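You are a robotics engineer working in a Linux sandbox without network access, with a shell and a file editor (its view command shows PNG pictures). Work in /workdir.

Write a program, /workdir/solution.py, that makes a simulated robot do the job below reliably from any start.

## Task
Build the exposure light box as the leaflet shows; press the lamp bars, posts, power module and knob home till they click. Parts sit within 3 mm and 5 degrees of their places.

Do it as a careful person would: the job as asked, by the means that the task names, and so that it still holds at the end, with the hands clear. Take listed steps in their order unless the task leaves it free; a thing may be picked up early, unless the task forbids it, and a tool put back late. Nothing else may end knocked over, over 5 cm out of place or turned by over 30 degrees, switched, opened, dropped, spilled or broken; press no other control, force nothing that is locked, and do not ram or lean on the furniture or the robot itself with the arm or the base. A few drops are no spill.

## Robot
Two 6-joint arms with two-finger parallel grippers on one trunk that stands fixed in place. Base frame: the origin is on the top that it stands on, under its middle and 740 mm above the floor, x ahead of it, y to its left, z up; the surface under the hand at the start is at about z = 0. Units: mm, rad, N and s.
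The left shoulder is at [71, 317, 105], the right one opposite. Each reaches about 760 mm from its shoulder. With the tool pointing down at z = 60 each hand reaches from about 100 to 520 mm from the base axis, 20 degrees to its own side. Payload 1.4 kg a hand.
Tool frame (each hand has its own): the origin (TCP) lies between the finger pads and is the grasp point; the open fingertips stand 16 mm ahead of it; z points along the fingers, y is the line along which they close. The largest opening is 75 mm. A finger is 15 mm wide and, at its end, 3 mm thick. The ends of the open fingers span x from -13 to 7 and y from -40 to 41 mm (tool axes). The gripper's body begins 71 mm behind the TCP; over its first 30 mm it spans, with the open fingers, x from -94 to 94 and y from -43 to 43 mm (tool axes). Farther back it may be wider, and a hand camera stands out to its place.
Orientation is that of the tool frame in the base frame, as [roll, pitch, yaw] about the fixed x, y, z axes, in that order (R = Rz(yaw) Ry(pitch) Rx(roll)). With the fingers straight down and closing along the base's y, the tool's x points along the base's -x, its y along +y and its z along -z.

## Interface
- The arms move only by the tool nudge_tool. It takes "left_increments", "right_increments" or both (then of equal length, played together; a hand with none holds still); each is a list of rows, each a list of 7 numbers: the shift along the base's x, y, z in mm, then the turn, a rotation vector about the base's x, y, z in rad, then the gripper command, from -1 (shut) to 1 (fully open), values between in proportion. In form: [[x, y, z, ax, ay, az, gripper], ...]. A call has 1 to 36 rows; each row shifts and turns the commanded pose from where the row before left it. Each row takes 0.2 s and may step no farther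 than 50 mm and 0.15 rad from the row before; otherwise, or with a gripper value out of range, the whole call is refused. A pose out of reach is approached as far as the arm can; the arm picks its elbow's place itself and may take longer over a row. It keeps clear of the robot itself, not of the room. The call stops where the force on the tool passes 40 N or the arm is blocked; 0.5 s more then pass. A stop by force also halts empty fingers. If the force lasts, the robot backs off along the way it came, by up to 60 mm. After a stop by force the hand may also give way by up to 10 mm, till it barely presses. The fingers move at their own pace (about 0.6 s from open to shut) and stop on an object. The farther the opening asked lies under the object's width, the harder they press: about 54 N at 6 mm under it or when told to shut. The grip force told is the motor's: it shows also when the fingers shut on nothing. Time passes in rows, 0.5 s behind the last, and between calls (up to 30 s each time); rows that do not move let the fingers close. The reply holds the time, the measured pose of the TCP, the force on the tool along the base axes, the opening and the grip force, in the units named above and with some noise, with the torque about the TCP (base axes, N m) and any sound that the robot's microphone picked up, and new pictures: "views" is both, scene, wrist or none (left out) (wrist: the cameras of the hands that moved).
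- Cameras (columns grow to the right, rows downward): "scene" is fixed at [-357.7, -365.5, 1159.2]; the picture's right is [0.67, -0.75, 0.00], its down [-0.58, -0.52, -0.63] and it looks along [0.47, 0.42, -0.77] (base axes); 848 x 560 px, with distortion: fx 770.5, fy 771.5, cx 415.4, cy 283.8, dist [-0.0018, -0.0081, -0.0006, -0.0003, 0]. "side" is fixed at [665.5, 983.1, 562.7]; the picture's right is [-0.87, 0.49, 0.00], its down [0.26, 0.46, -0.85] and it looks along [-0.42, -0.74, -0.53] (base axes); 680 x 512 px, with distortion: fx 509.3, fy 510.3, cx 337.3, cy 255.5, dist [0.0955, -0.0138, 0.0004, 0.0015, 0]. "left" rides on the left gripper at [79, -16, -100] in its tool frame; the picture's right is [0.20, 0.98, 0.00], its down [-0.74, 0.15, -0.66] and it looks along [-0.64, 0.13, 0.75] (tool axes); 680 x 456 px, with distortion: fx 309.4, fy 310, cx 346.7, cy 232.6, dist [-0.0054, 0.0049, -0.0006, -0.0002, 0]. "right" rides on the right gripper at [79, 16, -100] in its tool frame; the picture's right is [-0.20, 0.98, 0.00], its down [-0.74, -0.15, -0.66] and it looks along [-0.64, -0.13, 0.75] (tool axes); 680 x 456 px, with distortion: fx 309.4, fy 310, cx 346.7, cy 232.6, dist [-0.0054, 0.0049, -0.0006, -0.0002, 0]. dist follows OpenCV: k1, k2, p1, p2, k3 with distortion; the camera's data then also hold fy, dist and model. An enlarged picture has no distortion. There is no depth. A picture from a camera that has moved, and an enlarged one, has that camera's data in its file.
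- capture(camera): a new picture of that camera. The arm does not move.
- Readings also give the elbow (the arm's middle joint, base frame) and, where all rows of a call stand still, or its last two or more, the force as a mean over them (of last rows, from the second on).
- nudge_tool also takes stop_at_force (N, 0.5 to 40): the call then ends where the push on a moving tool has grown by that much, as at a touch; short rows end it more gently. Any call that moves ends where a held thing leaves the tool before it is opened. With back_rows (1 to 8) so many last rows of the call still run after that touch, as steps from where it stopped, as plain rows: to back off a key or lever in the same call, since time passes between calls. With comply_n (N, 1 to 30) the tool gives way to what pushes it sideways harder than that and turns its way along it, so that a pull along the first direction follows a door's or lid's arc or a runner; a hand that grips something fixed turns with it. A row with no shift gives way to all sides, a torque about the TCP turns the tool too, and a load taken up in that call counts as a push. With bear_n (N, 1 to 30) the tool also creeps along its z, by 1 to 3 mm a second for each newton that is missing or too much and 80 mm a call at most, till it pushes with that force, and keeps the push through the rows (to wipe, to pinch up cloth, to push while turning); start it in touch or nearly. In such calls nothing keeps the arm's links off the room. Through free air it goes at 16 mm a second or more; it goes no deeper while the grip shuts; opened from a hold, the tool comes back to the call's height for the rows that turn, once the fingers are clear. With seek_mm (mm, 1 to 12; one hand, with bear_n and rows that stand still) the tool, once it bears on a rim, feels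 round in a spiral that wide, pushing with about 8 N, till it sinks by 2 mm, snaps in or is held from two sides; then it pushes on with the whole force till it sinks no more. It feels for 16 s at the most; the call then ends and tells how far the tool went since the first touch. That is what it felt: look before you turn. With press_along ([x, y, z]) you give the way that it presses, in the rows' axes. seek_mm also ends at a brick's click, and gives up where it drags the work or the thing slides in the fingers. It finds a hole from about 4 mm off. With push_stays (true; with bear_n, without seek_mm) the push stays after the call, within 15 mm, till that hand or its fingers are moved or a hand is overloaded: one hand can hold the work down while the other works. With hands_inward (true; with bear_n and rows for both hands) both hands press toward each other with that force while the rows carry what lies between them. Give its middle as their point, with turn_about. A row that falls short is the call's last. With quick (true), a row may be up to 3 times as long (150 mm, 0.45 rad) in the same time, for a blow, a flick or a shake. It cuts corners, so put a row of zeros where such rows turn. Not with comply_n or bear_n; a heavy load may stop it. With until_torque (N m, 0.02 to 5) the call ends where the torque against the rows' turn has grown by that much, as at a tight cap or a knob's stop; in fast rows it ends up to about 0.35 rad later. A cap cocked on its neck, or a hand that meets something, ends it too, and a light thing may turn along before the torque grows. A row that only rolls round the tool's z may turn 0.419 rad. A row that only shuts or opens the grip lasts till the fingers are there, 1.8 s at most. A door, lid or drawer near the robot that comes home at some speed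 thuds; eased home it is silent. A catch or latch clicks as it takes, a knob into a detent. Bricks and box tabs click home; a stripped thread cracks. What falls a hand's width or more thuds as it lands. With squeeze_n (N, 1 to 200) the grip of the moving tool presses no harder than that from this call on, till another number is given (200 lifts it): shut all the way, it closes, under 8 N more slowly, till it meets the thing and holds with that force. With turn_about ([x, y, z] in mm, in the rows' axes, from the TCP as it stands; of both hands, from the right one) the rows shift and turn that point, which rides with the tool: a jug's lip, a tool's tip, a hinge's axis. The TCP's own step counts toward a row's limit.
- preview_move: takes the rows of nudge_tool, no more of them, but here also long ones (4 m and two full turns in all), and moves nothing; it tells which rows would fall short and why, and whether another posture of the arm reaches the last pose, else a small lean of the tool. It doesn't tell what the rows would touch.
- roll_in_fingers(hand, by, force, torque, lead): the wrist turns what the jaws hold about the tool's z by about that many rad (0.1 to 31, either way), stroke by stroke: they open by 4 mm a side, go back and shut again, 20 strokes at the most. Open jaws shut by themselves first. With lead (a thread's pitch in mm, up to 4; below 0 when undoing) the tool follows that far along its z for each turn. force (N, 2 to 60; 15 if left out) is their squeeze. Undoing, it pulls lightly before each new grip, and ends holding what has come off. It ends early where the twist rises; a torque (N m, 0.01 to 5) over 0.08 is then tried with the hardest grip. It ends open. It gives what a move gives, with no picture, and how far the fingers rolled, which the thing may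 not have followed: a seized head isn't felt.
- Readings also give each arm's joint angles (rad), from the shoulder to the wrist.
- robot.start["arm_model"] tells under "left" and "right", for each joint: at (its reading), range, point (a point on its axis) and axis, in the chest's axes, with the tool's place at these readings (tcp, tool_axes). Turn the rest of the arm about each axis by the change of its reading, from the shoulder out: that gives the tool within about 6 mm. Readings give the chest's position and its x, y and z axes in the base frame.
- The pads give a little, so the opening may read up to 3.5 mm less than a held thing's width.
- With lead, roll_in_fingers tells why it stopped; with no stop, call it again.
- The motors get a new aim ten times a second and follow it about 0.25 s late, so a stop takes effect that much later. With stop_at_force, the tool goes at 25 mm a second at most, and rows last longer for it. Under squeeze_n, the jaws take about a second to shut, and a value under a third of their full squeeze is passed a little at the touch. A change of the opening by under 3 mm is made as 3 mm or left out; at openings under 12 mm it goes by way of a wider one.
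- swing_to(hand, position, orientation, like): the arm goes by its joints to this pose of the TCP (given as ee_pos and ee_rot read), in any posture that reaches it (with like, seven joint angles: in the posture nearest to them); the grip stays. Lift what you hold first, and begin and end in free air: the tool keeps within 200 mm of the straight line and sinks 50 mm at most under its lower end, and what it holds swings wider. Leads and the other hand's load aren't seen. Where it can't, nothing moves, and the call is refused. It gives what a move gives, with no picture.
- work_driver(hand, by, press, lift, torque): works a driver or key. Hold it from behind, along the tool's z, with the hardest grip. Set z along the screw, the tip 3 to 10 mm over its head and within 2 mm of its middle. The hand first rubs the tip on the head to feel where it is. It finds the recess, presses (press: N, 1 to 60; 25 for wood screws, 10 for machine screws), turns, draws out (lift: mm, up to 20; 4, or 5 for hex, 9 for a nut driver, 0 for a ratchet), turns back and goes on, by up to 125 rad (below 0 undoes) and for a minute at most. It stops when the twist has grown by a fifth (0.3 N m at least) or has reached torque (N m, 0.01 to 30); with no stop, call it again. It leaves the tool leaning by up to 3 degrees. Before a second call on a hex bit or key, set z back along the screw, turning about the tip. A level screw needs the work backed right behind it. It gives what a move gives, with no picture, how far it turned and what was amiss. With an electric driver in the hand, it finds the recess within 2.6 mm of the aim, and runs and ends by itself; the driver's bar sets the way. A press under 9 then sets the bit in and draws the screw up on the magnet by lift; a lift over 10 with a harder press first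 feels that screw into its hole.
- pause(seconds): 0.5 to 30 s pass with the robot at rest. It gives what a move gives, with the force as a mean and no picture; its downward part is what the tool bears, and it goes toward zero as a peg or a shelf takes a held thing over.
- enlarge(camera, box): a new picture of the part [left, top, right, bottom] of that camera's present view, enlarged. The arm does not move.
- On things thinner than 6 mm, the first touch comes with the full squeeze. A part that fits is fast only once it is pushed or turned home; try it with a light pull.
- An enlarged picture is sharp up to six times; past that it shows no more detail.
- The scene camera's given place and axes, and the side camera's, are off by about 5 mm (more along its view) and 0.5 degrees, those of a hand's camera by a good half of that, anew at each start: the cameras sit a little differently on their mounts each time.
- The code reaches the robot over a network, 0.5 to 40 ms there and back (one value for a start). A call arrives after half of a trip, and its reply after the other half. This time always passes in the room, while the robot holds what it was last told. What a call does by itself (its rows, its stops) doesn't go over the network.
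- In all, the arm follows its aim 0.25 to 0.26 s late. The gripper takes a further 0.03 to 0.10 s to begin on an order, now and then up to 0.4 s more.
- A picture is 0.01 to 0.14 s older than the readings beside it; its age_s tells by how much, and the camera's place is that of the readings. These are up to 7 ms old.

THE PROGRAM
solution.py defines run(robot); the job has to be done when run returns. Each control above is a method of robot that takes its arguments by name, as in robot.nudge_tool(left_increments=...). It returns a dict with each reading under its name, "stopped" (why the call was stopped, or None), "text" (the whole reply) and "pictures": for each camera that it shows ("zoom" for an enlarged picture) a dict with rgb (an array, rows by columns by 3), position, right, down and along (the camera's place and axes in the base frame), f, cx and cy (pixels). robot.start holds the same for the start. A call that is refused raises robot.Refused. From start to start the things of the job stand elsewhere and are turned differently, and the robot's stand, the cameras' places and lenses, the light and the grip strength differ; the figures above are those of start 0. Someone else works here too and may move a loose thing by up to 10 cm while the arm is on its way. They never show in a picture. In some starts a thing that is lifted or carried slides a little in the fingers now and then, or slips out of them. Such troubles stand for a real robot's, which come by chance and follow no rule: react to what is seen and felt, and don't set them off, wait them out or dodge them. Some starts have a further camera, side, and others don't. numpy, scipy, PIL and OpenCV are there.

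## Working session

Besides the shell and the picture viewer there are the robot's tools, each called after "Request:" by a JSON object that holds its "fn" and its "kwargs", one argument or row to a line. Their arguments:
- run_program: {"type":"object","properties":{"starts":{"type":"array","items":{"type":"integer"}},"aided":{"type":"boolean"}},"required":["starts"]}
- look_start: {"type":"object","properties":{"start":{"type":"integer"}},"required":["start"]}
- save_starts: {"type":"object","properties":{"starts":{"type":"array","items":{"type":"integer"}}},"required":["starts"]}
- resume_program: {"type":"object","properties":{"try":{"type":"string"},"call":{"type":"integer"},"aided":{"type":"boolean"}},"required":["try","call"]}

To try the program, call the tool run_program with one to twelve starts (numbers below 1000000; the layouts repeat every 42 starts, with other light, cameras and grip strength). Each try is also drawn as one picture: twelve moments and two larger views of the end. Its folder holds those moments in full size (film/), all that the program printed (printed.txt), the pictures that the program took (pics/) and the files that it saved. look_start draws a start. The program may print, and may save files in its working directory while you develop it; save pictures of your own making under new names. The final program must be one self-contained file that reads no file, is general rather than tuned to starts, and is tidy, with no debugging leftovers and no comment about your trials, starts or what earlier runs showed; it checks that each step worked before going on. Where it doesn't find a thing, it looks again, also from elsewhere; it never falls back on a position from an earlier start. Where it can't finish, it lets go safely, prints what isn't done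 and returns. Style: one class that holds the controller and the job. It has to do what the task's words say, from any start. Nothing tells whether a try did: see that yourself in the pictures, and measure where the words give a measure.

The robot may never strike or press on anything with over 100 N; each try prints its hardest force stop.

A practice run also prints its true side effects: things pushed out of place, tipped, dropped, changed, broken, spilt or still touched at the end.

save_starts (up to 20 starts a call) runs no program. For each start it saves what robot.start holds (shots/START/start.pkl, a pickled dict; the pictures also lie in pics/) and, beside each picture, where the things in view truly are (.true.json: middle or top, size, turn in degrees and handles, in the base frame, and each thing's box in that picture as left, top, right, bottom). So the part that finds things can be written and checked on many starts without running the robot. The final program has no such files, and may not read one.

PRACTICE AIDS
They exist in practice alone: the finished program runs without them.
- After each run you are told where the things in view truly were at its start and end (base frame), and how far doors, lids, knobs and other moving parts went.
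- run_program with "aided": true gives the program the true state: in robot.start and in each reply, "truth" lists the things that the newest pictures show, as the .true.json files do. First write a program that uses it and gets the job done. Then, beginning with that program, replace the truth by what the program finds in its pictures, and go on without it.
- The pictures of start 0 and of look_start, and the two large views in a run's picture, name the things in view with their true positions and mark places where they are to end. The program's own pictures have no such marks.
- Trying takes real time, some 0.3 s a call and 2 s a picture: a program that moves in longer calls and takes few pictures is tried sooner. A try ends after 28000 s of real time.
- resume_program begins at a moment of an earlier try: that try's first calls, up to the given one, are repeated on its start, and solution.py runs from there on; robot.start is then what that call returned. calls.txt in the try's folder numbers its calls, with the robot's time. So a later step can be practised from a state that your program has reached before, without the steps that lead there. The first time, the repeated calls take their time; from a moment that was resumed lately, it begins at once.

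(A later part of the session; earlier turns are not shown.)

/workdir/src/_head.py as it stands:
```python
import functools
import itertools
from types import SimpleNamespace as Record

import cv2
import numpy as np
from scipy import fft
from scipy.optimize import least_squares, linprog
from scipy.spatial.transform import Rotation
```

```bash
cd /workdir && wc -l src/*.py && cat mk.sh e9.py rec.py
```

```text
# Notes (keep up to date)
Leaflet order: 4 lamp bars; knob+power module; 4 posts; 2 long (black) walls; 2 short (orange) walls; glass top; lid.
shots/0..29 = saved starts (layouts 30..41 not yet seen).  mont.py: python3 mont.py out.png cols width files...
   10 src/_head.py
  213 src/a_geom.py
   99 src/b_shapes.py
  287 src/c_kit.py
  231 src/d_vision.py
   85 src/e_search.py
  182 src/m_class.py
  257 src/n_look.py
   68 src/o_find.py
  112 src/p_plan.py
  138 src/q_handle.py
   79 src/r_fit.py
   58 src/s_job.py
 1819 total
#!/bin/bash
# mk.sh main.py  -> dev build with recorder
cd /workdir; cat src/_head.py src/[a-y]*.py $1 rec.py > solution.py; python3 -m py_compile solution.py


def run(robot):
    if robot.start['t']>5:
        r,n=open('/workdir/resume.txt').read().split(); b=restore(robot,r,int(n)); b.absorb(robot.start)
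    else:
        b=LightBoxBuilder(robot); b.survey(); tie_truth(b)
    b.build()


# ---- development recorder
import pickle as _pickle, time as _time, traceback as _tb
_R=None
np.set_printoptions(precision=2,suppress=True,linewidth=220)
_tf=open('trace.txt','w')
import re as _re
def trace(*a):
    print(_re.sub(r'np.float64\((.*?)\)',r'\1',f'[{_R.n-1} t{_R.t:.0f}] '+' '.join(str(round(float(v),2) if isinstance(v,(float,np.floating)) else v) for v in a)).replace(', ',' ').replace("'",'').replace('-0.0 ','0 ').replace(' 0.0 ',' 0 '),file=_tf,flush=True)
class _Rec:
    def __init__(s, robot):
        s.r=robot; s.start=robot.start; s.Refused=robot.Refused; s.n=0; s.t=0; s.truth=None; s.seen={}; s.f=open('log.pkl','wb'); s.put('start',{},robot.start,0)
    def put(s,name,kw,r,dt):
        if isinstance(r,dict):
            s.t=r.get('t',s.t); s.truth=r.get('truth') or s.truth; s.last=r; s.seen.update({(t['name'],*t['centre']):t for t in s.truth or []})
            r=dict(r); r['pictures']={k:dict(p,rgb=cv2.imencode('.jpg',np.ascontiguousarray(p['rgb'][...,::-1]),[1,97,cv2.IMWRITE_JPEG_SAMPLING_FACTOR,cv2.IMWRITE_JPEG_SAMPLING_FACTOR_444])[1]) for k,p in (r.get('pictures') or {}).items()}
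        _pickle.dump((s.n,name,kw,r,dt),s.f); s.f.flush(); s.n+=1
    def __getattr__(s,name):
        def call(**kw):
            t=_time.time(); r=getattr(s.r,name)(**kw); s.put(name,kw,r,_time.time()-t); return r
        return call
_run=run
def run(robot):
    global _R
    _R=_Rec(robot); _run(_R)

def told(d): return (np.asarray(d)*[1,1,1,57.3,57.3,57.3]).round(1).tolist()
def off(b,sort,T):
    """estimate minus truth (middle xyz, yaw), and true tilt"""
    th=[t for t in (_R.truth or []) if t['name']==sort.name]
    if not th or not hasattr(b,'K'): return ''
    mid=sort.middle.copy(); mid[2]=th[0]['size'][2]/2; c=carry(T,mid)
    t=min(th,key=lambda t:np.linalg.norm(c-carry(b.K,t['centre']))); n=360/len(sort.turns)
    return (c-carry(b.K,t['centre'])).round(1).tolist(), round(float((np.degrees(heading(T)-heading(b.K))-t['yaw']+n/2)%n-n/2),1), t['tilt']
def tie_truth(b):
    A=[];B=[]
    for t in _R.seen.values():
        c=carry(b.arms['left'].stand,t['centre']); P=[carry(p.pose,p.kind.middle) for p in b.parts if p.kind.name==t['name'] and p.pose is not None]
        p=min(P,key=lambda p:np.linalg.norm(p-c)) if P else c+99
        if np.linalg.norm(p-c)<26: A.append(t['centre'][0]+1j*t['centre'][1]); B.append(p[0]+1j*p[1])
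    if len(A)>3:
        A,B=np.array(A),np.array(B); w=np.ones(len(A))
        for _ in range(8):
            a,c=np.average(A,weights=w),np.average(B,weights=w); y=np.angle((w*(B-c)*(A-a).conj()).sum()); o=c-a*np.exp(1j*y); w=1/(1+abs(A*np.exp(1j*y)+o-B)**2)
        b.K=flat(o.real,o.imag,0,y)
def checkpoint(b):
    d={k:v for k,v in vars(b).items() if k not in('robot','plate','kinds')}
    kinds=[p.kind for p in b.parts]
    for p in b.parts: p.kind=Record(name=p.kind.name)
    d['cameras']={k:Record(**{a:v for a,v in vars(c).items() if a not in('image','gx','gy')}) for k,c in b.cameras.items()}
    import gzip
    _pickle.dump(d,gzip.open(f'state_{_R.n-1}.gz','wb',1)); trace('CP')
    for p,k in zip(b.parts,kinds): p.kind=k
def restore(robot,run,n):
    import gzip
    b=LightBoxBuilder.__new__(LightBoxBuilder); vars(b).update(_pickle.load(gzip.open(f'/workdir/runs/{run}/state_{n}.gz'))); b.robot=robot; _R.n=n+1
    b.plate,b.kinds=plate_shape(),kit_kinds()
    for p in b.parts: p.kind=next(k for k in b.kinds if k.name==p.kind.name)
    if 'sightings' in vars(b):
        for a in b.arms.values():
            own=[s for s in b.sightings if s.arm is a]; a.sightings=own[:-1]; read,a.read=a.read,own[-1].read; a.error=np.zeros(24)
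            b.refit(a,own[-1].eye,np.zeros((6,6)),np.zeros(3)); a.read=read
        del b.sightings
    for a in b.arms.values(): 
        if a.part and not hasattr(a,'lie'): a.lie=a.hold; a.pinch=carry(inv(a.hold),PAD)*(1,0,1)
    for p in b.parts:
        if p.seat is not None and p.kind.clicks: p.pose[2,3]=p.seat[2,3]=p.kind.seats[0][2,3]
    return b
```

```bash
cd /workdir && cat src/_head.py src/a_geom.py src/b_shapes.py src/c_kit.py
```

```text
import functools
import itertools
from types import SimpleNamespace as Record

import cv2
import numpy as np
from scipy import fft
from scipy.optimize import least_squares, linprog
from scipy.spatial.transform import Rotation

# ---------------------------------------------------------------- poses

EX, EY, EZ = np.eye(3)


def unit(v):
    return np.asarray(v, float) / (np.linalg.norm(v, axis=-1, keepdims=True) + 1e-12)


def rot(v):
    """Rotation matrix of a rotation vector."""
    return cv2.Rodrigues(np.array(v, float))[0]


def rotvec(R):
    return Rotation.from_matrix(np.array(R)[..., :3, :3]).as_rotvec()


def pose(p=(0, 0, 0), R=None):
    T = np.eye(4)
    T[:3, 3] = p
    if R is not None:
        T[:3, :3] = R
    return T


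def flat(x, y, z, yaw=0.0):
    return pose((x, y, z), rot(EZ * yaw))


def inv(T):
    return np.linalg.inv(T)


def carry(T, P):
    """The points P moved by the pose T."""
    return np.asarray(P, float) @ T[:3, :3].T + T[:3, 3]


def nudged(T, d):
    """T shifted by d[:3] and turned by d[3:], both in its own axes."""
    return T @ pose(d[:3], rot(d[3:]))


def gap(A, B):
    """Shift and turn from pose A to pose B, in A's axes."""
    D = inv(A) @ B
    return np.concatenate([D[..., :3, 3], rotvec(D)], -1)


def motion(A, B):
    """Shift and turn from pose A to pose B, in the axes that both are given in."""
    return np.r_[B[:3, 3] - A[:3, 3], rotvec(B[:3, :3] @ A[:3, :3].T)]


def shifted(T, d):
    return pose(T[:3, 3] + d, T[:3, :3])


def turned(T, d, pivot):
    """T shifted by d[:3] and turned by d[3:] about a pivot, all in the axes that T is given in."""
    R = rot(d[3:])
    return pose(pivot + d[:3] - R @ pivot, R) @ T


def heading(T):
    return np.arctan2(T[1, 0], T[0, 0])


# ---------------------------------------------------------------- arms

SIDE = {'left': 1.0, 'right': -1.0}
ARM_FOOT = {h: np.array([60.0, 300.0 * s, 0.0]) for h, s in SIDE.items()}
SHOULDER = np.array([20.0, 0.0, 105.0])
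UPPER, FORE, WRIST = 264.0, np.array([245.0, 0.0, 60.0]), 74.0
TCP_FROM_WRIST = np.array([44.0, 0.0, 166.3])
PAD = np.array([0.0, 0.0, 11.0])
TOOL_AT_ZERO = np.array([[0.0, 0, 1], [0, 1, 0], [-1, 0, 0]])
JOINT_LOW = np.array([-2.4, -1.536, -1.30, -1.536, -1.536, -2.059])
JOINT_HIGH = np.array([2.4, 2.059, 1.483, 1.536, 1.536, 2.059])
JOINT_AXIS = (2, 1, 1, 1, 2, 0)
HOME = np.array([0, 0.46, -0.29, 1.4, 0, 0])
LINK_WEIGHT = np.array([0.0, 13.7, 9.8, 4.5, 3.5, 7.4])
STIFFNESS = np.array([80.0, 80, 80, 10, 10, 10])
FRICTION_LAG = np.array([2.3, 3.5, 1.5, 1.5, 1, 2]) / 1000
RUN_UP = np.array([14, 7, 7, 10, 22, 22]) / 1000
SWINGS = ((1.1, 1.1), (2.0, 2.0), (0.1, 0.1), (-0.4, 0.7), (0.7, -0.4))
# Expected errors of an arm: joint offsets, sag per N m, the shift and turn of its camera, and those of its foot.
ARM_SPREAD = np.r_[1e-4, 0.012, 0.012, [0.04] * 3, 1e-5, 0.001, 0.001, [0.006] * 3, [3.0] * 3, [0.005] * 3,
                   12, 12, 3, 0.008, 0.018, 0.02]


def joints_of(hand, angles):
    """The six joints, counted alike for both arms, from the robot's seven readings."""
    a, s = angles, -SIDE[hand]
    return np.array([s * a[0], a[1], a[3] - np.pi / 2, a[4], -s * (a[5] - np.pi / 2), s * a[6]])


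def about(axis, angle):
    """Rotations about a coordinate axis, for an array of angles."""
    i, j = (axis + 1) % 3, (axis + 2) % 3
    R = np.zeros(np.shape(angle) + (3, 3))
    R[..., axis, axis] = 1
    R[..., i, i] = R[..., j, j] = np.cos(angle)
    R[..., j, i] = np.sin(angle)
    R[..., i, j] = -R[..., j, i]
    return R


def chain(hand, q):
    """Places and orientations of the six joints, and the tool's pose, for joints q (..., 6)."""
    q = np.asarray(q, float)
    links = (SHOULDER, EZ * UPPER, FORE, EX * WRIST, np.zeros(3), TOOL_AT_ZERO @ TCP_FROM_WRIST)
    R, p = np.eye(3), ARM_FOOT[hand] + np.zeros(q.shape[:-1] + (3,))
    places, turns = [], []
    for j, link in enumerate(links):
        R = R @ about(JOINT_AXIS[j], q[..., j])
        places.append(p)
        turns.append(R)
        p = p + R @ link
    T = np.zeros(q.shape[:-1] + (4, 4))
    T[..., :3, :3], T[..., :3, 3], T[..., 3, 3] = R @ TOOL_AT_ZERO, p, 1
    return np.stack(places, -2), np.stack(turns, -3), T


def tool_pose(hand, q):
    return chain(hand, q)[2]


def solve_arm(hand, T, offsets=0):
    """Joints for tool poses T (..., 4, 4), and how far they stay from any limit (rad; below 0: out of reach)."""
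    R = T[..., :3, :3]
    w = T[..., :3, 3] - R @ TCP_FROM_WRIST - ARM_FOOT[hand]
    q1 = np.arctan2(w[..., 1], w[..., 0])
    M = about(2, -q1) @ R @ TOOL_AT_ZERO.T
    pitch = np.arctan2(-M[..., 2, 0], M[..., 0, 0])
    q5 = np.arcsin(np.clip(M[..., 1, 0], -1, 1))
    q6 = np.arctan2(-M[..., 1, 2], M[..., 1, 1])
    r = np.hypot(w[..., 0], w[..., 1]) - SHOULDER[0] - WRIST * np.cos(pitch)
    z = w[..., 2] - SHOULDER[2] + WRIST * np.sin(pitch)
    fore, rise = np.linalg.norm(FORE), np.arctan2(FORE[2], FORE[0])
    c = (r * r + z * z - UPPER ** 2 - fore ** 2) / (2 * UPPER * fore)
    bend = np.arccos(np.clip(c, -1, 1))
    q2 = np.arctan2(r, z) - np.arctan2(fore * np.sin(bend), UPPER + fore * np.cos(bend))
    q3 = bend + rise - np.pi / 2
    q = np.stack([q1, q2, q3, pitch - q2 - q3, q5, q6], -1) - offsets
    room = np.minimum(q - JOINT_LOW, JOINT_HIGH - q).min(-1)
    return q, np.minimum(room, 2 * (0.995 - c))


def joint_axes(turns):
    return np.stack([turns[..., j, :, k] for j, k in enumerate(JOINT_AXIS)], -2)


def jacobian(q):
    """The tool's shift (m) and turn per radian of each joint, in the robot's axes."""
    places, turns, T = chain('left', q)
    axes = joint_axes(turns)
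    return np.concatenate([np.cross(axes, T[..., None, :3, 3] - places) / 1000, axes], -1).swapaxes(-1, -2)


def press_lead(q):
    """How far each joint's command must lead it for the fingertips to push down with one newton."""
    places, turns, T = chain('left', q)
    levers = (T[..., :3, :] @ np.r_[PAD, 1])[..., None, :] - places
    return (np.cross(levers / 1000, -EZ) * joint_axes(turns)).sum(-1) / STIFFNESS


def own_weight(q):
    """The torque (N m) that the arm's weight puts on each joint."""
    places, turns, T = chain('left', q)
    middles = (places + np.concatenate([places[..., 1:, :], T[..., None, :3, 3]], -2)) / 2
    beyond = np.triu(np.ones((6, 6))) * LINK_WEIGHT
    levers = beyond @ middles - beyond.sum(1)[:, None] * places
    return (np.cross(levers / 1000, -EZ) * joint_axes(turns)).sum(-1)


def made_up(error):
    """How far the joints' offsets draw the tool back at home. The robot's readings make up for that."""
    return (tool_pose('left', HOME) - tool_pose('left', HOME + error[:6]))[0, 3]


def true_joints(q, error):
    """Where joints that read q truly stand, given their offsets and their sag per N m."""
    J = jacobian(q)
    ahead = np.linalg.solve(J @ J.swapaxes(-1, -2) + np.eye(6) * 0.02 ** 2, J)[..., 0, :] / 1000
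    q = q + error[:6] + made_up(error) * ahead
    return q + error[6:12] * own_weight(q)


def read_joints(q, error):
    read = q - error[:6]
    for _ in range(10):
        read = read + 0.9 * (q - true_joints(read, error))
    return read


def parked(hand, swing=1.1):
    """Joints of an arm that is drawn up and back, and swung out to its own side."""
    return np.array([SIDE[hand] * swing, -0.35, -0.1, 1.35, 0, 0])


def paced(hand, corners, pace):
    """Joints row by row along a path of straight pieces, at most pace mm a row, eased at both ends."""
    fine = np.vstack([np.linspace(a, b, 24) for a, b in zip(corners, corners[1:])])
    T = tool_pose(hand, fine)
    turn = np.linalg.norm(rotvec(inv(T[:-1]) @ T[1:]), axis=1)
    step = np.maximum(np.linalg.norm(np.diff(T[:, :3, 3], axis=0), axis=1), 330 * turn)
    run = np.r_[0, np.cumsum(np.maximum(step, 220 * np.abs(np.diff(fine, axis=0)).max(1)) + 1e-9)]
    n = int(run[-1] / pace + min(1.9, 4 * run[-1] / pace)) + 1
    speed = np.minimum(np.minimum(np.arange(n), np.arange(n)[::-1]) * 0.35 + 0.35, 1)
    at = np.cumsum(speed) / speed.sum() * run[-1]
    return np.stack([np.interp(at, run, joint) for joint in fine.T], 1)
# ---------------------------------------------------------------- shapes

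ANY, DARKER = np.zeros(3), -unit([1, 1, 1])


def edge(a, b, face, other, tone=ANY, step=3.0, trim=1.0, smooth=False):
    """Points along an edge between two faces; tone is the change of colour on leaving the first face."""
    a, b = np.array(a, float), np.array(b, float)
    length = np.linalg.norm(b - a)
    n = max(2, int(length / step + 0.25))
    along = unit(b - a)
    points = a + np.outer(trim + (np.arange(n) + 0.5) / n * (length - 2 * trim), along)
    return np.hstack([points, np.tile(np.r_[along, face, other, tone, smooth], (n, 1))])


def rim(x, y, z, dx, dy, wall=1, up=1, **how):
    """Edges of a level rectangle: a block's rim (wall 1), a pocket's (-1) or a printed patch's (0)."""
    corners = [np.array([x + i * dx / 2, y + j * dy / 2, z]) for i, j in ((-1, -1), (1, -1), (1, 1), (-1, 1))]
    edges = []
    for a, b in zip(corners, corners[1:] + corners[:1]):
        out = np.cross(unit(b - a), EZ)
        ends = (a, b) if (wall > 0) == (up > 0) else (b, a)
        edges.append(edge(*ends, EZ * up, out * wall, **how))
    return edges


def block(x, y, z0, z1, dx, dy, step=3.0, trim=1.0):
    """The twelve edges of an upright block."""
    edges = rim(x, y, z1, dx, dy, step=step, trim=trim) + rim(x, y, z0, dx, dy, up=-1, step=step, trim=trim)
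    for i, j in itertools.product((-1, 1), repeat=2):
        at = (x + i * dx / 2, y + j * dy / 2)
        edges.append(edge((*at, z0), (*at, z1), EX * i, EY * j, step=step, trim=trim))
    return edges


def ring(x, y, z, radius, wall=1, up=1, tone=ANY):
    a = np.linspace(0, 2 * np.pi, int(np.clip(radius * 4, 16, 48)), endpoint=False)
    out = np.c_[np.cos(a), np.sin(a), 0 * a]
    ones = np.ones((len(a), 1))
    return [np.hstack([(x, y, z) + out * radius, np.cross(EZ, out) * wall * up, ones * EZ * up, out * wall,
                       ones * tone, 0 * ones])]


def barrel(x, y, z0, z1, radius, step=2.0):
    """Lines up a cylinder's side, of which only those on its outline show."""
    n = 48
    out = lambda k: np.array([np.cos(2 * np.pi * k / n), np.sin(2 * np.pi * k / n), 0])
    return [edge((x, y, z0) + out(k) * radius, (x, y, z1) + out(k) * radius, out(k - 0.5), out(k + 0.5),
                 step=step, trim=0.5, smooth=True) for k in range(n)]


def solid(x, y, z0, z1, dx, dy):
    """An upright box as its middle and half sizes."""
    return [x, y, (z0 + z1) / 2, dx / 2, dy / 2, (z1 - z0) / 2]


def shape(edges, boxes, paints):
    """How a thing looks: its edges, the boxes that hide what is behind them, and boxes of a named colour."""
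    e = np.vstack(edges)
    return Record(edges=e, points=e[:, :3], along=e[:, 3:6], face=e[:, 6:9], other=e[:, 9:12], tone=e[:, 12:15],
                  smooth=e[:, 15] > 0, boxes=np.array(boxes, float).reshape(-1, 6),
                  paints=[(colour, np.array(box, float)) for colour, box in paints])


def grouped(members):
    """One shape out of several, given as (shape, shift)."""
    return shape([np.c_[f.points + d, f.edges[:, 3:]] for f, d in members],
                 np.vstack([f.boxes + np.r_[d, 0, 0, 0] for f, d in members]),
                 [(colour, box + np.r_[d, 0, 0, 0]) for f, d in members for colour, box in f.paints])


def box_distance(P, box):
    d = np.abs(P - box[:3]) - box[3:]
    return np.sqrt((np.maximum(d, 0) ** 2).sum(-1)) + np.minimum(d.max(-1), 0)


def body_distance(P, r, bodies, beyond=60.0):
    """For each row of balls (middles P, radii r), the least distance from bodies, given as (pose, boxes)."""
    least = np.full(P.shape[:-1], beyond)
    r = np.broadcast_to(r, least.shape)
    for T, boxes in bodies:
        middles, halves = carry(T, boxes[:, :3]), boxes[:, 3:] @ np.abs(T[:3, :3]).T
        near = P[..., 2] - r < (middles + halves)[:, 2].max() + beyond
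        local = carry(inv(T), P[near])
        least[near] = np.min([least[near]] + [box_distance(local, box) - r[near] for box in boxes], 0)
    return least.min(-1)


def ball_distance(P, r, Q, s):
    """For each row, the least distance between two sets of balls."""
    square = (P * P).sum(-1)[..., None] + (Q * Q).sum(-1)[..., None, :] - 2 * P @ np.swapaxes(Q, -1, -2)
    return (np.sqrt(np.maximum(square, 0)) - r[:, None] - s).min((-1, -2))


def skin(boxes, step=22, grow=0.0):
    """Points all over boxes."""
    boxes = np.array(boxes, float) + np.r_[0, 0, 0, grow, grow, grow]
    return np.vstack([np.stack(np.meshgrid(*[np.linspace(c - h, c + h, int(2 * abs(h) / step) + 2)
                                             for c, h in zip(b[:3], b[3:])]), -1).reshape(-1, 3) for b in boxes])
# ---------------------------------------------------------------- the kit
# Kit axes: the origin is on the table under the middle of the box, x runs along the lamp slots, y to the back.

MAT_TOP, PLATE_TOP, POST_TOP = 9.0, 33.0, 93.0
MAT = solid(0, -64, 0, MAT_TOP, 880, 336)
TABLE = solid(0, -95, -40, 0, 1480, 800)
SLOTS = (54, 18, -18, -54)
CORNERS = ((-105, 80), (105, 80), (-105, -80), (105, -80))
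POCKET, SHAFT = (-55, -120), (70, -120)
LEAFLET = (pose((0, 115, 0), rot(EX * -0.52)), np.array([solid(0, 40, 0, 300, 420, 80)]))
PLATE = solid(0, -25, 0, PLATE_TOP, 240, 240)
BACK_WALL = solid(0, 340, 0, 1500, 3000, 100)
MAST = np.array([solid(0, 0, 0, 45, 88, 56), solid(0, 0, 0, 45, 56, 88), solid(0, 0, 0, 100, 68, 68),
                 solid(-100, 0, 100, 900, 250, 50), solid(-100, 0, 560, 900, 250, 160)])


def plate_shape():
    top = rim(0, -25, PLATE_TOP, 240, 240, tone=DARKER, step=4)
    edges = [top[0], top[1], top[3]] + rim(*POCKET, PLATE_TOP, 71.9, 29.6, wall=-1, tone=DARKER)
    for y in SLOTS:
        edges += rim(0, y, PLATE_TOP, 152, 17.8, wall=-1, tone=DARKER, step=4)
        for x in (-64, 64):
            edges += rim(x, y, PLATE_TOP - 4.4, 8, 8, wall=0, tone=DARKER, step=1.5)
    for x, y in CORNERS:
        edges += rim(x, y, PLATE_TOP, 11, 11, wall=-1, tone=DARKER, step=2)
    boxes = [solid(0, y, MAT_TOP, PLATE_TOP, 240, 18) for y in (-72, -36, 0, 36, 72)]
    boxes += [solid(x, -25, MAT_TOP, PLATE_TOP, 44, 240) for x in (-98, 98)]
    return shape(edges, boxes + [solid(0, -25, MAT_TOP, 28, 240, 240)], [('white', solid(0, -25, 30, 34, 240, 240))])


def bar_shape():
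    edges, body = block(0, 0, 0, 16, 150, 16), solid(0, 0, 0, 16, 150, 16)
    for x in range(-63, 64, 18):
        edges += rim(x, 0, 17.2, 6.1, 6.1, tone=DARKER, step=1.5, trim=0.7)
    return shape(edges, [body], [('purple', body)])


def module_shape():
    edges, body = block(0, 0, 0, 24, 70, 28, step=2), solid(0, 0, 0, 24, 70, 28)
    for k in range(-4, 5):
        edges += rim(6 * k, 0, 24, 2.35, 20.3, wall=0, tone=DARKER, step=4, trim=0.6)
    return shape(edges, [body], [('green', body)])


def knob_shape():
    edges = ring(0, 0, 0, 15, up=-1) + ring(0, 0, 19.5, 13.85) + barrel(0, 0, 0, 15, 15)
    edges += ring(0, 0, 0, 3.4, wall=-1, up=-1, tone=DARKER)
    boxes = [solid(0, 0, 0, 19.5, 19.5, 19.5), solid(0, 0, 0, 19, 26, 9), solid(0, 0, 0, 19, 9, 26)]
    return shape(edges, boxes, [('red', solid(0, 0, 0, 19.5, 23, 23))])


def post_shape():
    edges = barrel(0, 0, 73, 78, 3, step=1.2) + ring(0, 0, 81.2, 1.8) + block(0, 0, 0, 12, 10, 10, step=2)[4:]
    boxes = [solid(0, 0, 0, 12, 10, 10), solid(0, 0, 12, 72, 8, 8), solid(0, 0, 72, 81, 4.4, 4.4)]
    for i, j in itertools.product((-6.375, 6.375), repeat=2):
        edges += block(i, j, 12, 72, 7.25, 7.25, step=2.2)[:8]
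        a, b = EX * np.sign(i), EY * np.sign(j)
        for at, face, other, tone in ((10 * (a + b), a, b, ANY), (10 * a + 2.75 * b, a, -b, DARKER),
                                      (10 * b + 2.75 * a, b, -a, DARKER)):
            up = np.cross(face, other) * 30
            edges.append(edge(at + EZ * 42 - up, at + EZ * 42 + up, face, other, tone, 2.2))
        boxes.append(solid(i, j, 12, 72, 7.25, 7.25))
    return shape(edges, boxes, [('metal', solid(0, 0, 12, 72, 20, 20))])


def wall_shape(length, colour):
    body = solid(0, 0, 0, 59, length, 4)
    return shape(block(0, 0, 2, 59, length, 4, step=2.5, trim=0.6), [body], [(colour, body)])


def glass_shape():
    edges = block(0, 0, 0, 15.5, 230, 180, step=4) + rim(0, 0, 15.5, 192.1, 142.2, wall=-1, step=4)
    edges += rim(0, 0, 3, 192.1, 142.2, wall=-1, step=12)
    for x, y in CORNERS:
        edges += ring(x, y, 15.5, 3.8, wall=-1, tone=DARKER)
    boxes = [solid(0, y, 0, 15.5, 230, 19) for y in (-80.5, 80.5)]
    boxes += [solid(x, 0, 0, 15.5, 19, 180) for x in (-105.5, 105.5)]
    return shape(edges, boxes, [('grey', box) for box in boxes])


def lid_shape():
    edges = block(0, 0, 8, 16, 189, 139) + block(0, 0, 16, 38, 70.5, 15.6, step=2, trim=3)
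    handle = solid(0, 0, 16, 38, 70.5, 15.6)
    return shape(edges, [solid(0, 0, 0, 16, 189, 139), handle],
                 [('wood', solid(0, 0, 12, 16, 189, 139)), ('black', handle)])


# A colour is a list of soft bounds (weights, none at, full at) on the logarithms of green, red/green and blue/green.
COLOURS = {
    'white': [((1, 0, 0), -0.65, -0.35), ((0, 1, -1), 0.4, 0.2), ((0, 1, 1), -0.4, -0.2), ((0, 1, 1), 0.4, 0.2)],
    'purple': [((0, 0, 1), 0.15, 0.35), ((0, 1, 0), 0, 0.12)],
    'green': [((0, 1, 0), -0.18, -0.3), ((0, 0.44, -1), -0.045, 0.015)],
    'red': [((0, 1, 1), 0.35, 0.65), ((0, 0, 1), 0.2, 0.05)],
    'orange': [((0, 1, 0), 0.2, 0.33), ((0, 0.6, 1), 0.05, -0.1)],
    'wood': [((0, 0, 1), -0.2, -0.26), ((0, 1, 0), 0.3, 0.22), ((0, 1, 0), 0.03, 0.1)],
    'black': [((1, 0, 0), -0.9, -1.2), ((0, 1, 0), -0.17, -0.08), ((0, 1, 0), 0.38, 0.25), ((0, 0, 1), 0.25, 0.14)],
    'grey': [((1, 0, 0), -1.5, -1.2), ((1, 0, 0), -0.1, -0.25), ((0, 1, 1), -0.1, -0.04), ((0, 1, 1), 0.22, 0.12),
             ((0, 0, 1), -0.05, 0.01)],
    'metal': [((1, 0, 0), -1.9, -1.4), ((1, 0, 0), -0.1, -0.35), ((0, 1, 0), -0.1, -0.05), ((0, 1, -1), 0.45, 0.3),
              ((0, 1, 1), 0.4, 0.2)],
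}


def colour_share(name, rgb):
    """How much colours, with the plate's white at 1, look like the named one (0 to 1)."""
    tone = np.log(np.maximum(rgb, 0) + 0.03) @ np.float32([[0, 1, 0], [1, -1, -1], [0, 0, 1]])
    return np.prod([np.clip((tone @ np.float32(w) - none) / (full - none), 0, 1) for w, none, full in COLOURS[name]], 0)


# ---------------------------------------------------------------- the gripper

FINGER_Z = (-62, -50, -38, -25, 0, 16)
FINGER_BACK = (-94, -94, -65, -45, -21, -7)
FINGER_THICK = (23, 23, 17.5, 12.5, 6.5, 3)
FINGER_FRONT, FULL_OPEN, PLAY, HOVER = 6.5, 75.0, 7.0, 6.0
TWISTS = list(itertools.product((0, 0.11, -0.11, 0.22, -0.22), (0, 0.3, -0.3, 0.6, -0.6)))


def hand_balls():
    """The gripper as balls in tool axes: x, y, z, radius, and how each moves with half of the opening."""
    balls = []
    for z in (14.5, 10, 4, -4, -14, -26, -40, -54):
        back, r = np.interp(z, FINGER_Z, FINGER_BACK), np.interp(z, FINGER_Z, FINGER_THICK) / 2
        for x, side in itertools.product(np.linspace(back + r, FINGER_FRONT - r, 3 if z > -20 else 4), (-1, 1)):
            balls.append((x, side * r, z, r, side))
    balls += [(x, y, -76, 14, 0) for x in (-83, -57, -31, -5) for y in (-32, 0, 32)]
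    balls += [(-44, 0, z, 32, 0) for z in (-108, -138, -168)] + [(-82, 0, -100, 17, 0)]
    return np.array(balls + [(x, 0, -117, 15, 0) for x in (10, 35, 60)] + [(88, y, -110, 17, 0) for y in (-17, 17)])


HAND = hand_balls()
HAND_CORE = np.flatnonzero(HAND[:, 3] > 6).tolist() + [0, 1, 4, 5]
ARM_BALLS = ([(0, (0, 0, 30), 50), (1, (0, 0, 0), 52)] + [(1, (0, 0, z), 40) for z in (60, 110, 160, 210)]
             + [(2, (0, 0, 0), 56), (2, (45, 0, 45), 88)] + [(2, (x, 0, 56), 42) for x in (145, 195, 245)]
             + [(3, (35, 0, 45), 36), (3, (72, 0, 68), 42)])


def robot_balls(hand, q, opening):
    """Middles and radii of the balls that cover an arm (first those of the gripper), and the tool's pose."""
    places, turns, T = chain(hand, q)
    local = HAND[:, :3] + np.outer(HAND[:, 4], EY) * opening / 2
    arm = np.stack([places[..., j, :] + turns[..., j, :, :] @ np.array(at, float) for j, at, _ in ARM_BALLS], -2)
    middles = np.concatenate([local @ np.swapaxes(T[..., :3, :3], -1, -2) + T[..., None, :3, 3], arm], -2)
    return middles, np.r_[HAND[:, 3], [b[2] for b in ARM_BALLS]], T


def finger_boxes(opening):
    """The fingers as stacks of boxes in tool axes."""
    z = np.array([16, 11, 5, -2, -10, -20, -32, -45, -62])
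    back, thick = (np.interp((z[1:] + z[:-1]) / 2 - 1, FINGER_Z, v) for v in (FINGER_BACK, FINGER_THICK))
    return np.array([solid((b + FINGER_FRONT) / 2, side * (opening + t + 0.6) / 2, low, high + 0.6,
                           FINGER_FRONT - b + 2, t + 1)
                     for side in (-1, 1) for b, t, low, high in zip(back, thick, z[1:], z)])


def opening_for(width, skew=0.0):
    return np.minimum(width / np.cos(skew) + 22 * np.abs(np.tan(skew)) + PLAY, FULL_OPEN)


def tools_at(T, grasps, twist):
    """Tool poses of grasps on a part at pose T, rolled and turned about their pads by a twist."""
    tools = T @ grasps
    if twist.any():
        pads = tools[:, :3] @ np.r_[PAD, 1]
        roll = Rotation.from_rotvec(twist[0] * unit(np.cross(tools[:, :3, 1], EZ))).as_matrix()
        tools[:, :3, :3] = rot(EZ * twist[2]) @ roll @ tools[:, :3, :3]
        tools[:, :3, 3] = pads - tools[:, :3, :3] @ PAD
    return tools


def grasps_on(hull, box, axis, spots, weight=0.0, lean=np.pi, penalty=0.0):
    """Ways to pinch a box of a part across one axis, with the pads' ends at the given spots."""
    box, close = np.array(box), np.eye(3)[axis]
    pad = np.array([(x, 0, z) for z in np.arange(-9, 16, 2.0) for x in np.arange(-20.5, FINGER_FRONT, 2.0)
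                    if x > np.interp(z, FINGER_Z, FINGER_BACK)])
    body = HAND[HAND[:, 2] < -50]
    found = []
    for spot, angle, side in itertools.product(spots, np.radians(np.arange(-170, 181, 10)), (1, -1)):
        z = rot(close * angle) @ (-EZ if axis < 2 else EY)
        R = np.array([np.cross(close * side, z), close * side, z]).T
        G = pose(np.array(spot) - R @ PAD, R)
        touch = carry(G, pad)[box_distance(carry(G, pad), box) < 0]
        if abs(angle) > lean or len(touch) < 14:
            continue
        if min((box_distance(carry(G, body[:, :3]), b) - body[:, 3]).min() for b in hull) > 3:
            lever = touch.mean(0) - box[:3]
            cost = 25 / len(touch) + 0.7 * angle ** 2 * (axis < 2) + weight * np.hypot(*lever[:2]) + penalty
            found.append(np.r_[G.ravel(), 2 * box[3 + axis], cost])
    return found


def kind(name, form, seats, entry, clicks, grasps, bite=2.2, hull=None, turns=2, rests=(), tilts=(), stands=True):
    """A sort of part.

    entry: how far it goes into its seat; bite: how much of that shows that it fits; turns: its symmetry;
    rests: the quarter rolls in which it can also lie; tilts: by how many degrees it may lean toward the robot
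    on entering; stands: whether it may be set down bare.
    """
    hull = form.boxes if hull is None else np.array(hull)
    g = np.array([row for how in grasps for row in grasps_on(hull, *how)])
    return Record(name=name, form=form, seats=[flat(*s) for s in seats], entry=entry, bite=bite, clicks=clicks,
                  hull=hull, skin=skin(hull), middle=(skin(hull).min(0) + skin(hull).max(0)) / 2,
                  sole=skin(hull)[skin(hull)[:, 2] < 1], tilts=np.radians((0, *tilts)), stands=stands,
                  grasps=g[:, :16].reshape(-1, 4, 4), widths=g[:, 16], costs=g[:, 17],
                  turns=np.array([flat(0, 0, 0, 2 * np.pi * k / turns) for k in range(turns)]),
                  rests=[pose(-EZ * (skin(hull) @ R[2]).min(), R) for R in about(0, np.array((0, *rests)) * np.pi / 2)])


def kit_kinds():
    """The parts in the leaflet's order."""
    bar, module, glass, lid = bar_shape(), module_shape(), glass_shape(), lid_shape()
    knob, post = solid(0, 0, 0, 20, 30, 30), solid(0, 0, 12, 72, 20, 20)
    along = lambda xs, zs, y=0: [(x, y, z) for x in xs for z in zs]

    def wall(name, length, colour, seats):
        form = wall_shape(length, colour)
        spots = along(np.linspace(-1, 1, 7) * (length / 2 - 28), (41, 51))
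        return kind(name, form, seats, 60, False, [(form.boxes[0], 1, spots, 0.006, 1.45)],
                    bite=4, rests=(1,), tilts=(2, 4, 7, 10, 13, 16, 20), stands=False)

    return [
        kind('lamp bar', bar, [(0, y, PLATE_TOP - 5) for y in SLOTS], 5, True,
             [(bar.boxes[0], 1, along((-44, -22, 0, 22, 44), (11.5, 13, 14.5)), 0.02),
              (bar.boxes[0], 2, [(0, -5, 8), (0, 5, 8)], 0, np.pi, 1)], rests=(1, 2, 3), tilts=(2, 4)),
        kind('power module', module, [(*POCKET, PLATE_TOP - 7)], 7, True,
             [(module.boxes[0], 1, along((-12, 0, 12), (14, 17)), 0.03),
              (module.boxes[0], 2, [(0, -7, 12), (0, 7, 12)], 0, np.pi, 1)], rests=(1, 2, 3)),
        kind('timer knob', knob_shape(), [(*SHAFT, PLATE_TOP + 1)], 12, True,
             [(knob, 1, along((0,), (9, 11.5)))], hull=[solid(0, 0, 0, 20, 29, 29)], turns=24, rests=(1, 2, 3)),
        kind('corner post', post_shape(), [(x, y, PLATE_TOP - 12) for x, y in CORNERS], 12, True,
             [(post, 1, along((0,), (40, 50, 60)))], turns=4, rests=(1, 3), tilts=(2,),
             hull=[post, solid(0, 0, 0, 12, 10, 10), solid(0, 0, 72, 81, 6, 6)]),
        wall('long wall', 200, 'black', [(0, y, PLATE_TOP) for y in (80, -80)]),
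        wall('short wall', 150, 'orange', [(x, 0, PLATE_TOP, np.pi / 2) for x in (-105, 105)]),
        kind('glass top', glass, [(0, 0, POST_TOP)], 9, False,
             [(glass.boxes[0], 1, along((-76, -40, 0, 40, 76), (12.5, 14, 15.5), -80.5), 0.04, 1.3),
              (glass.boxes[2], 0, [(-105.5, y, z) for y in (-52, -26, 0, 26, 52) for z in (12.5, 14, 15.5)],
               0.04, 1.3, 1)], bite=5, hull=[*glass.boxes, solid(0, 0, 0, 6, 192, 142)]),
        kind('pressure lid', lid, [(0, 0, POST_TOP + 6)], 10, False,
             [(lid.boxes[1], 1, along((-18, 0, 18), (25, 28)), 0.03, 1.3),
              (lid.boxes[1], 0, along((0,), (24, 27)), 0.03, 1.3, 0.8)], bite=5, tilts=(2, 4, 7)),
    ]


def kit_racks(kinds):
    """The racks that posts and walls come in: each one's shape when filled, its own boxes, and what stands where."""
    post, long_wall, short_wall = kinds[3:6]
    strip, combs = [(0, 0, 0, 14, 28, 197)], [(x, 0, 0, 18, 14, 130) for x in (-50, 50)]
    racks = []
    for blocks, sorts, pitch in ((combs, [short_wall] * 2 + [long_wall] * 2, 34), (strip, [post] * 4, 55)):
        members = [(sort, np.array([0, (k - 1.5) * pitch, 2])) for k, sort in enumerate(sorts)]
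        bare = shape(sum((block(*b) for b in blocks), []), [solid(*b) for b in blocks], [])
        racks.append((grouped([(bare, np.zeros(3))] + [(sort.form, at) for sort, at in members]), bare.boxes, members))
    return racks


def tilted(sort, T, axis, angle):
    """Pose T leant about a level axis, with the part's lowest point kept at its height."""
    leant = turned(T, np.r_[0, 0, 0, axis * angle], carry(T, sort.middle) * (1, 1, 0) + EZ * lowest(sort, T))
    return shifted(leant, EZ * (lowest(sort, T) - lowest(sort, leant)))


def lowest(sort, T):
    return carry(T, sort.skin)[:, 2].min()


def ground(P):
    """The height of the table, the mat or the plate under points."""
    on = lambda box: (np.abs(P[..., :2] - box[:2]) < box[3:5]).all(-1)
    return np.maximum(on(MAT) * MAT_TOP, on(PLATE) * PLATE_TOP)


def laid(sort, T):
    """The pose in which a part that is about level at T comes to rest on the ground, across a step if need be."""
    middle = carry(T, sort.middle)
    P = carry(T, skin(sort.hull, 8))
    P = P[P[:, 2] < P[:, 2].min() + 1]
    levers = np.c_[np.ones(len(P)), np.cross(P - middle, EZ)[:, :2]]
    x = linprog((1, 0, 0), -levers, P[:, 2] - ground(P), bounds=[(None, None), (-0.45, 0.45), (-0.45, 0.45)]).x
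    return turned(T, np.r_[0, 0, x, 0], middle)


def at_rest(sort, T):
    """The pose in which a part comes to rest when let go at T."""
    up = max((T[:3, :3] @ rest[2, :3] for rest in sort.rests), key=lambda v: v[2])
    tip = unit(np.cross(up, EZ)) * np.arccos(min(up[2], 1))
    return laid(sort, turned(T, np.r_[0, 0, 0, tip], carry(T, sort.middle)))
```

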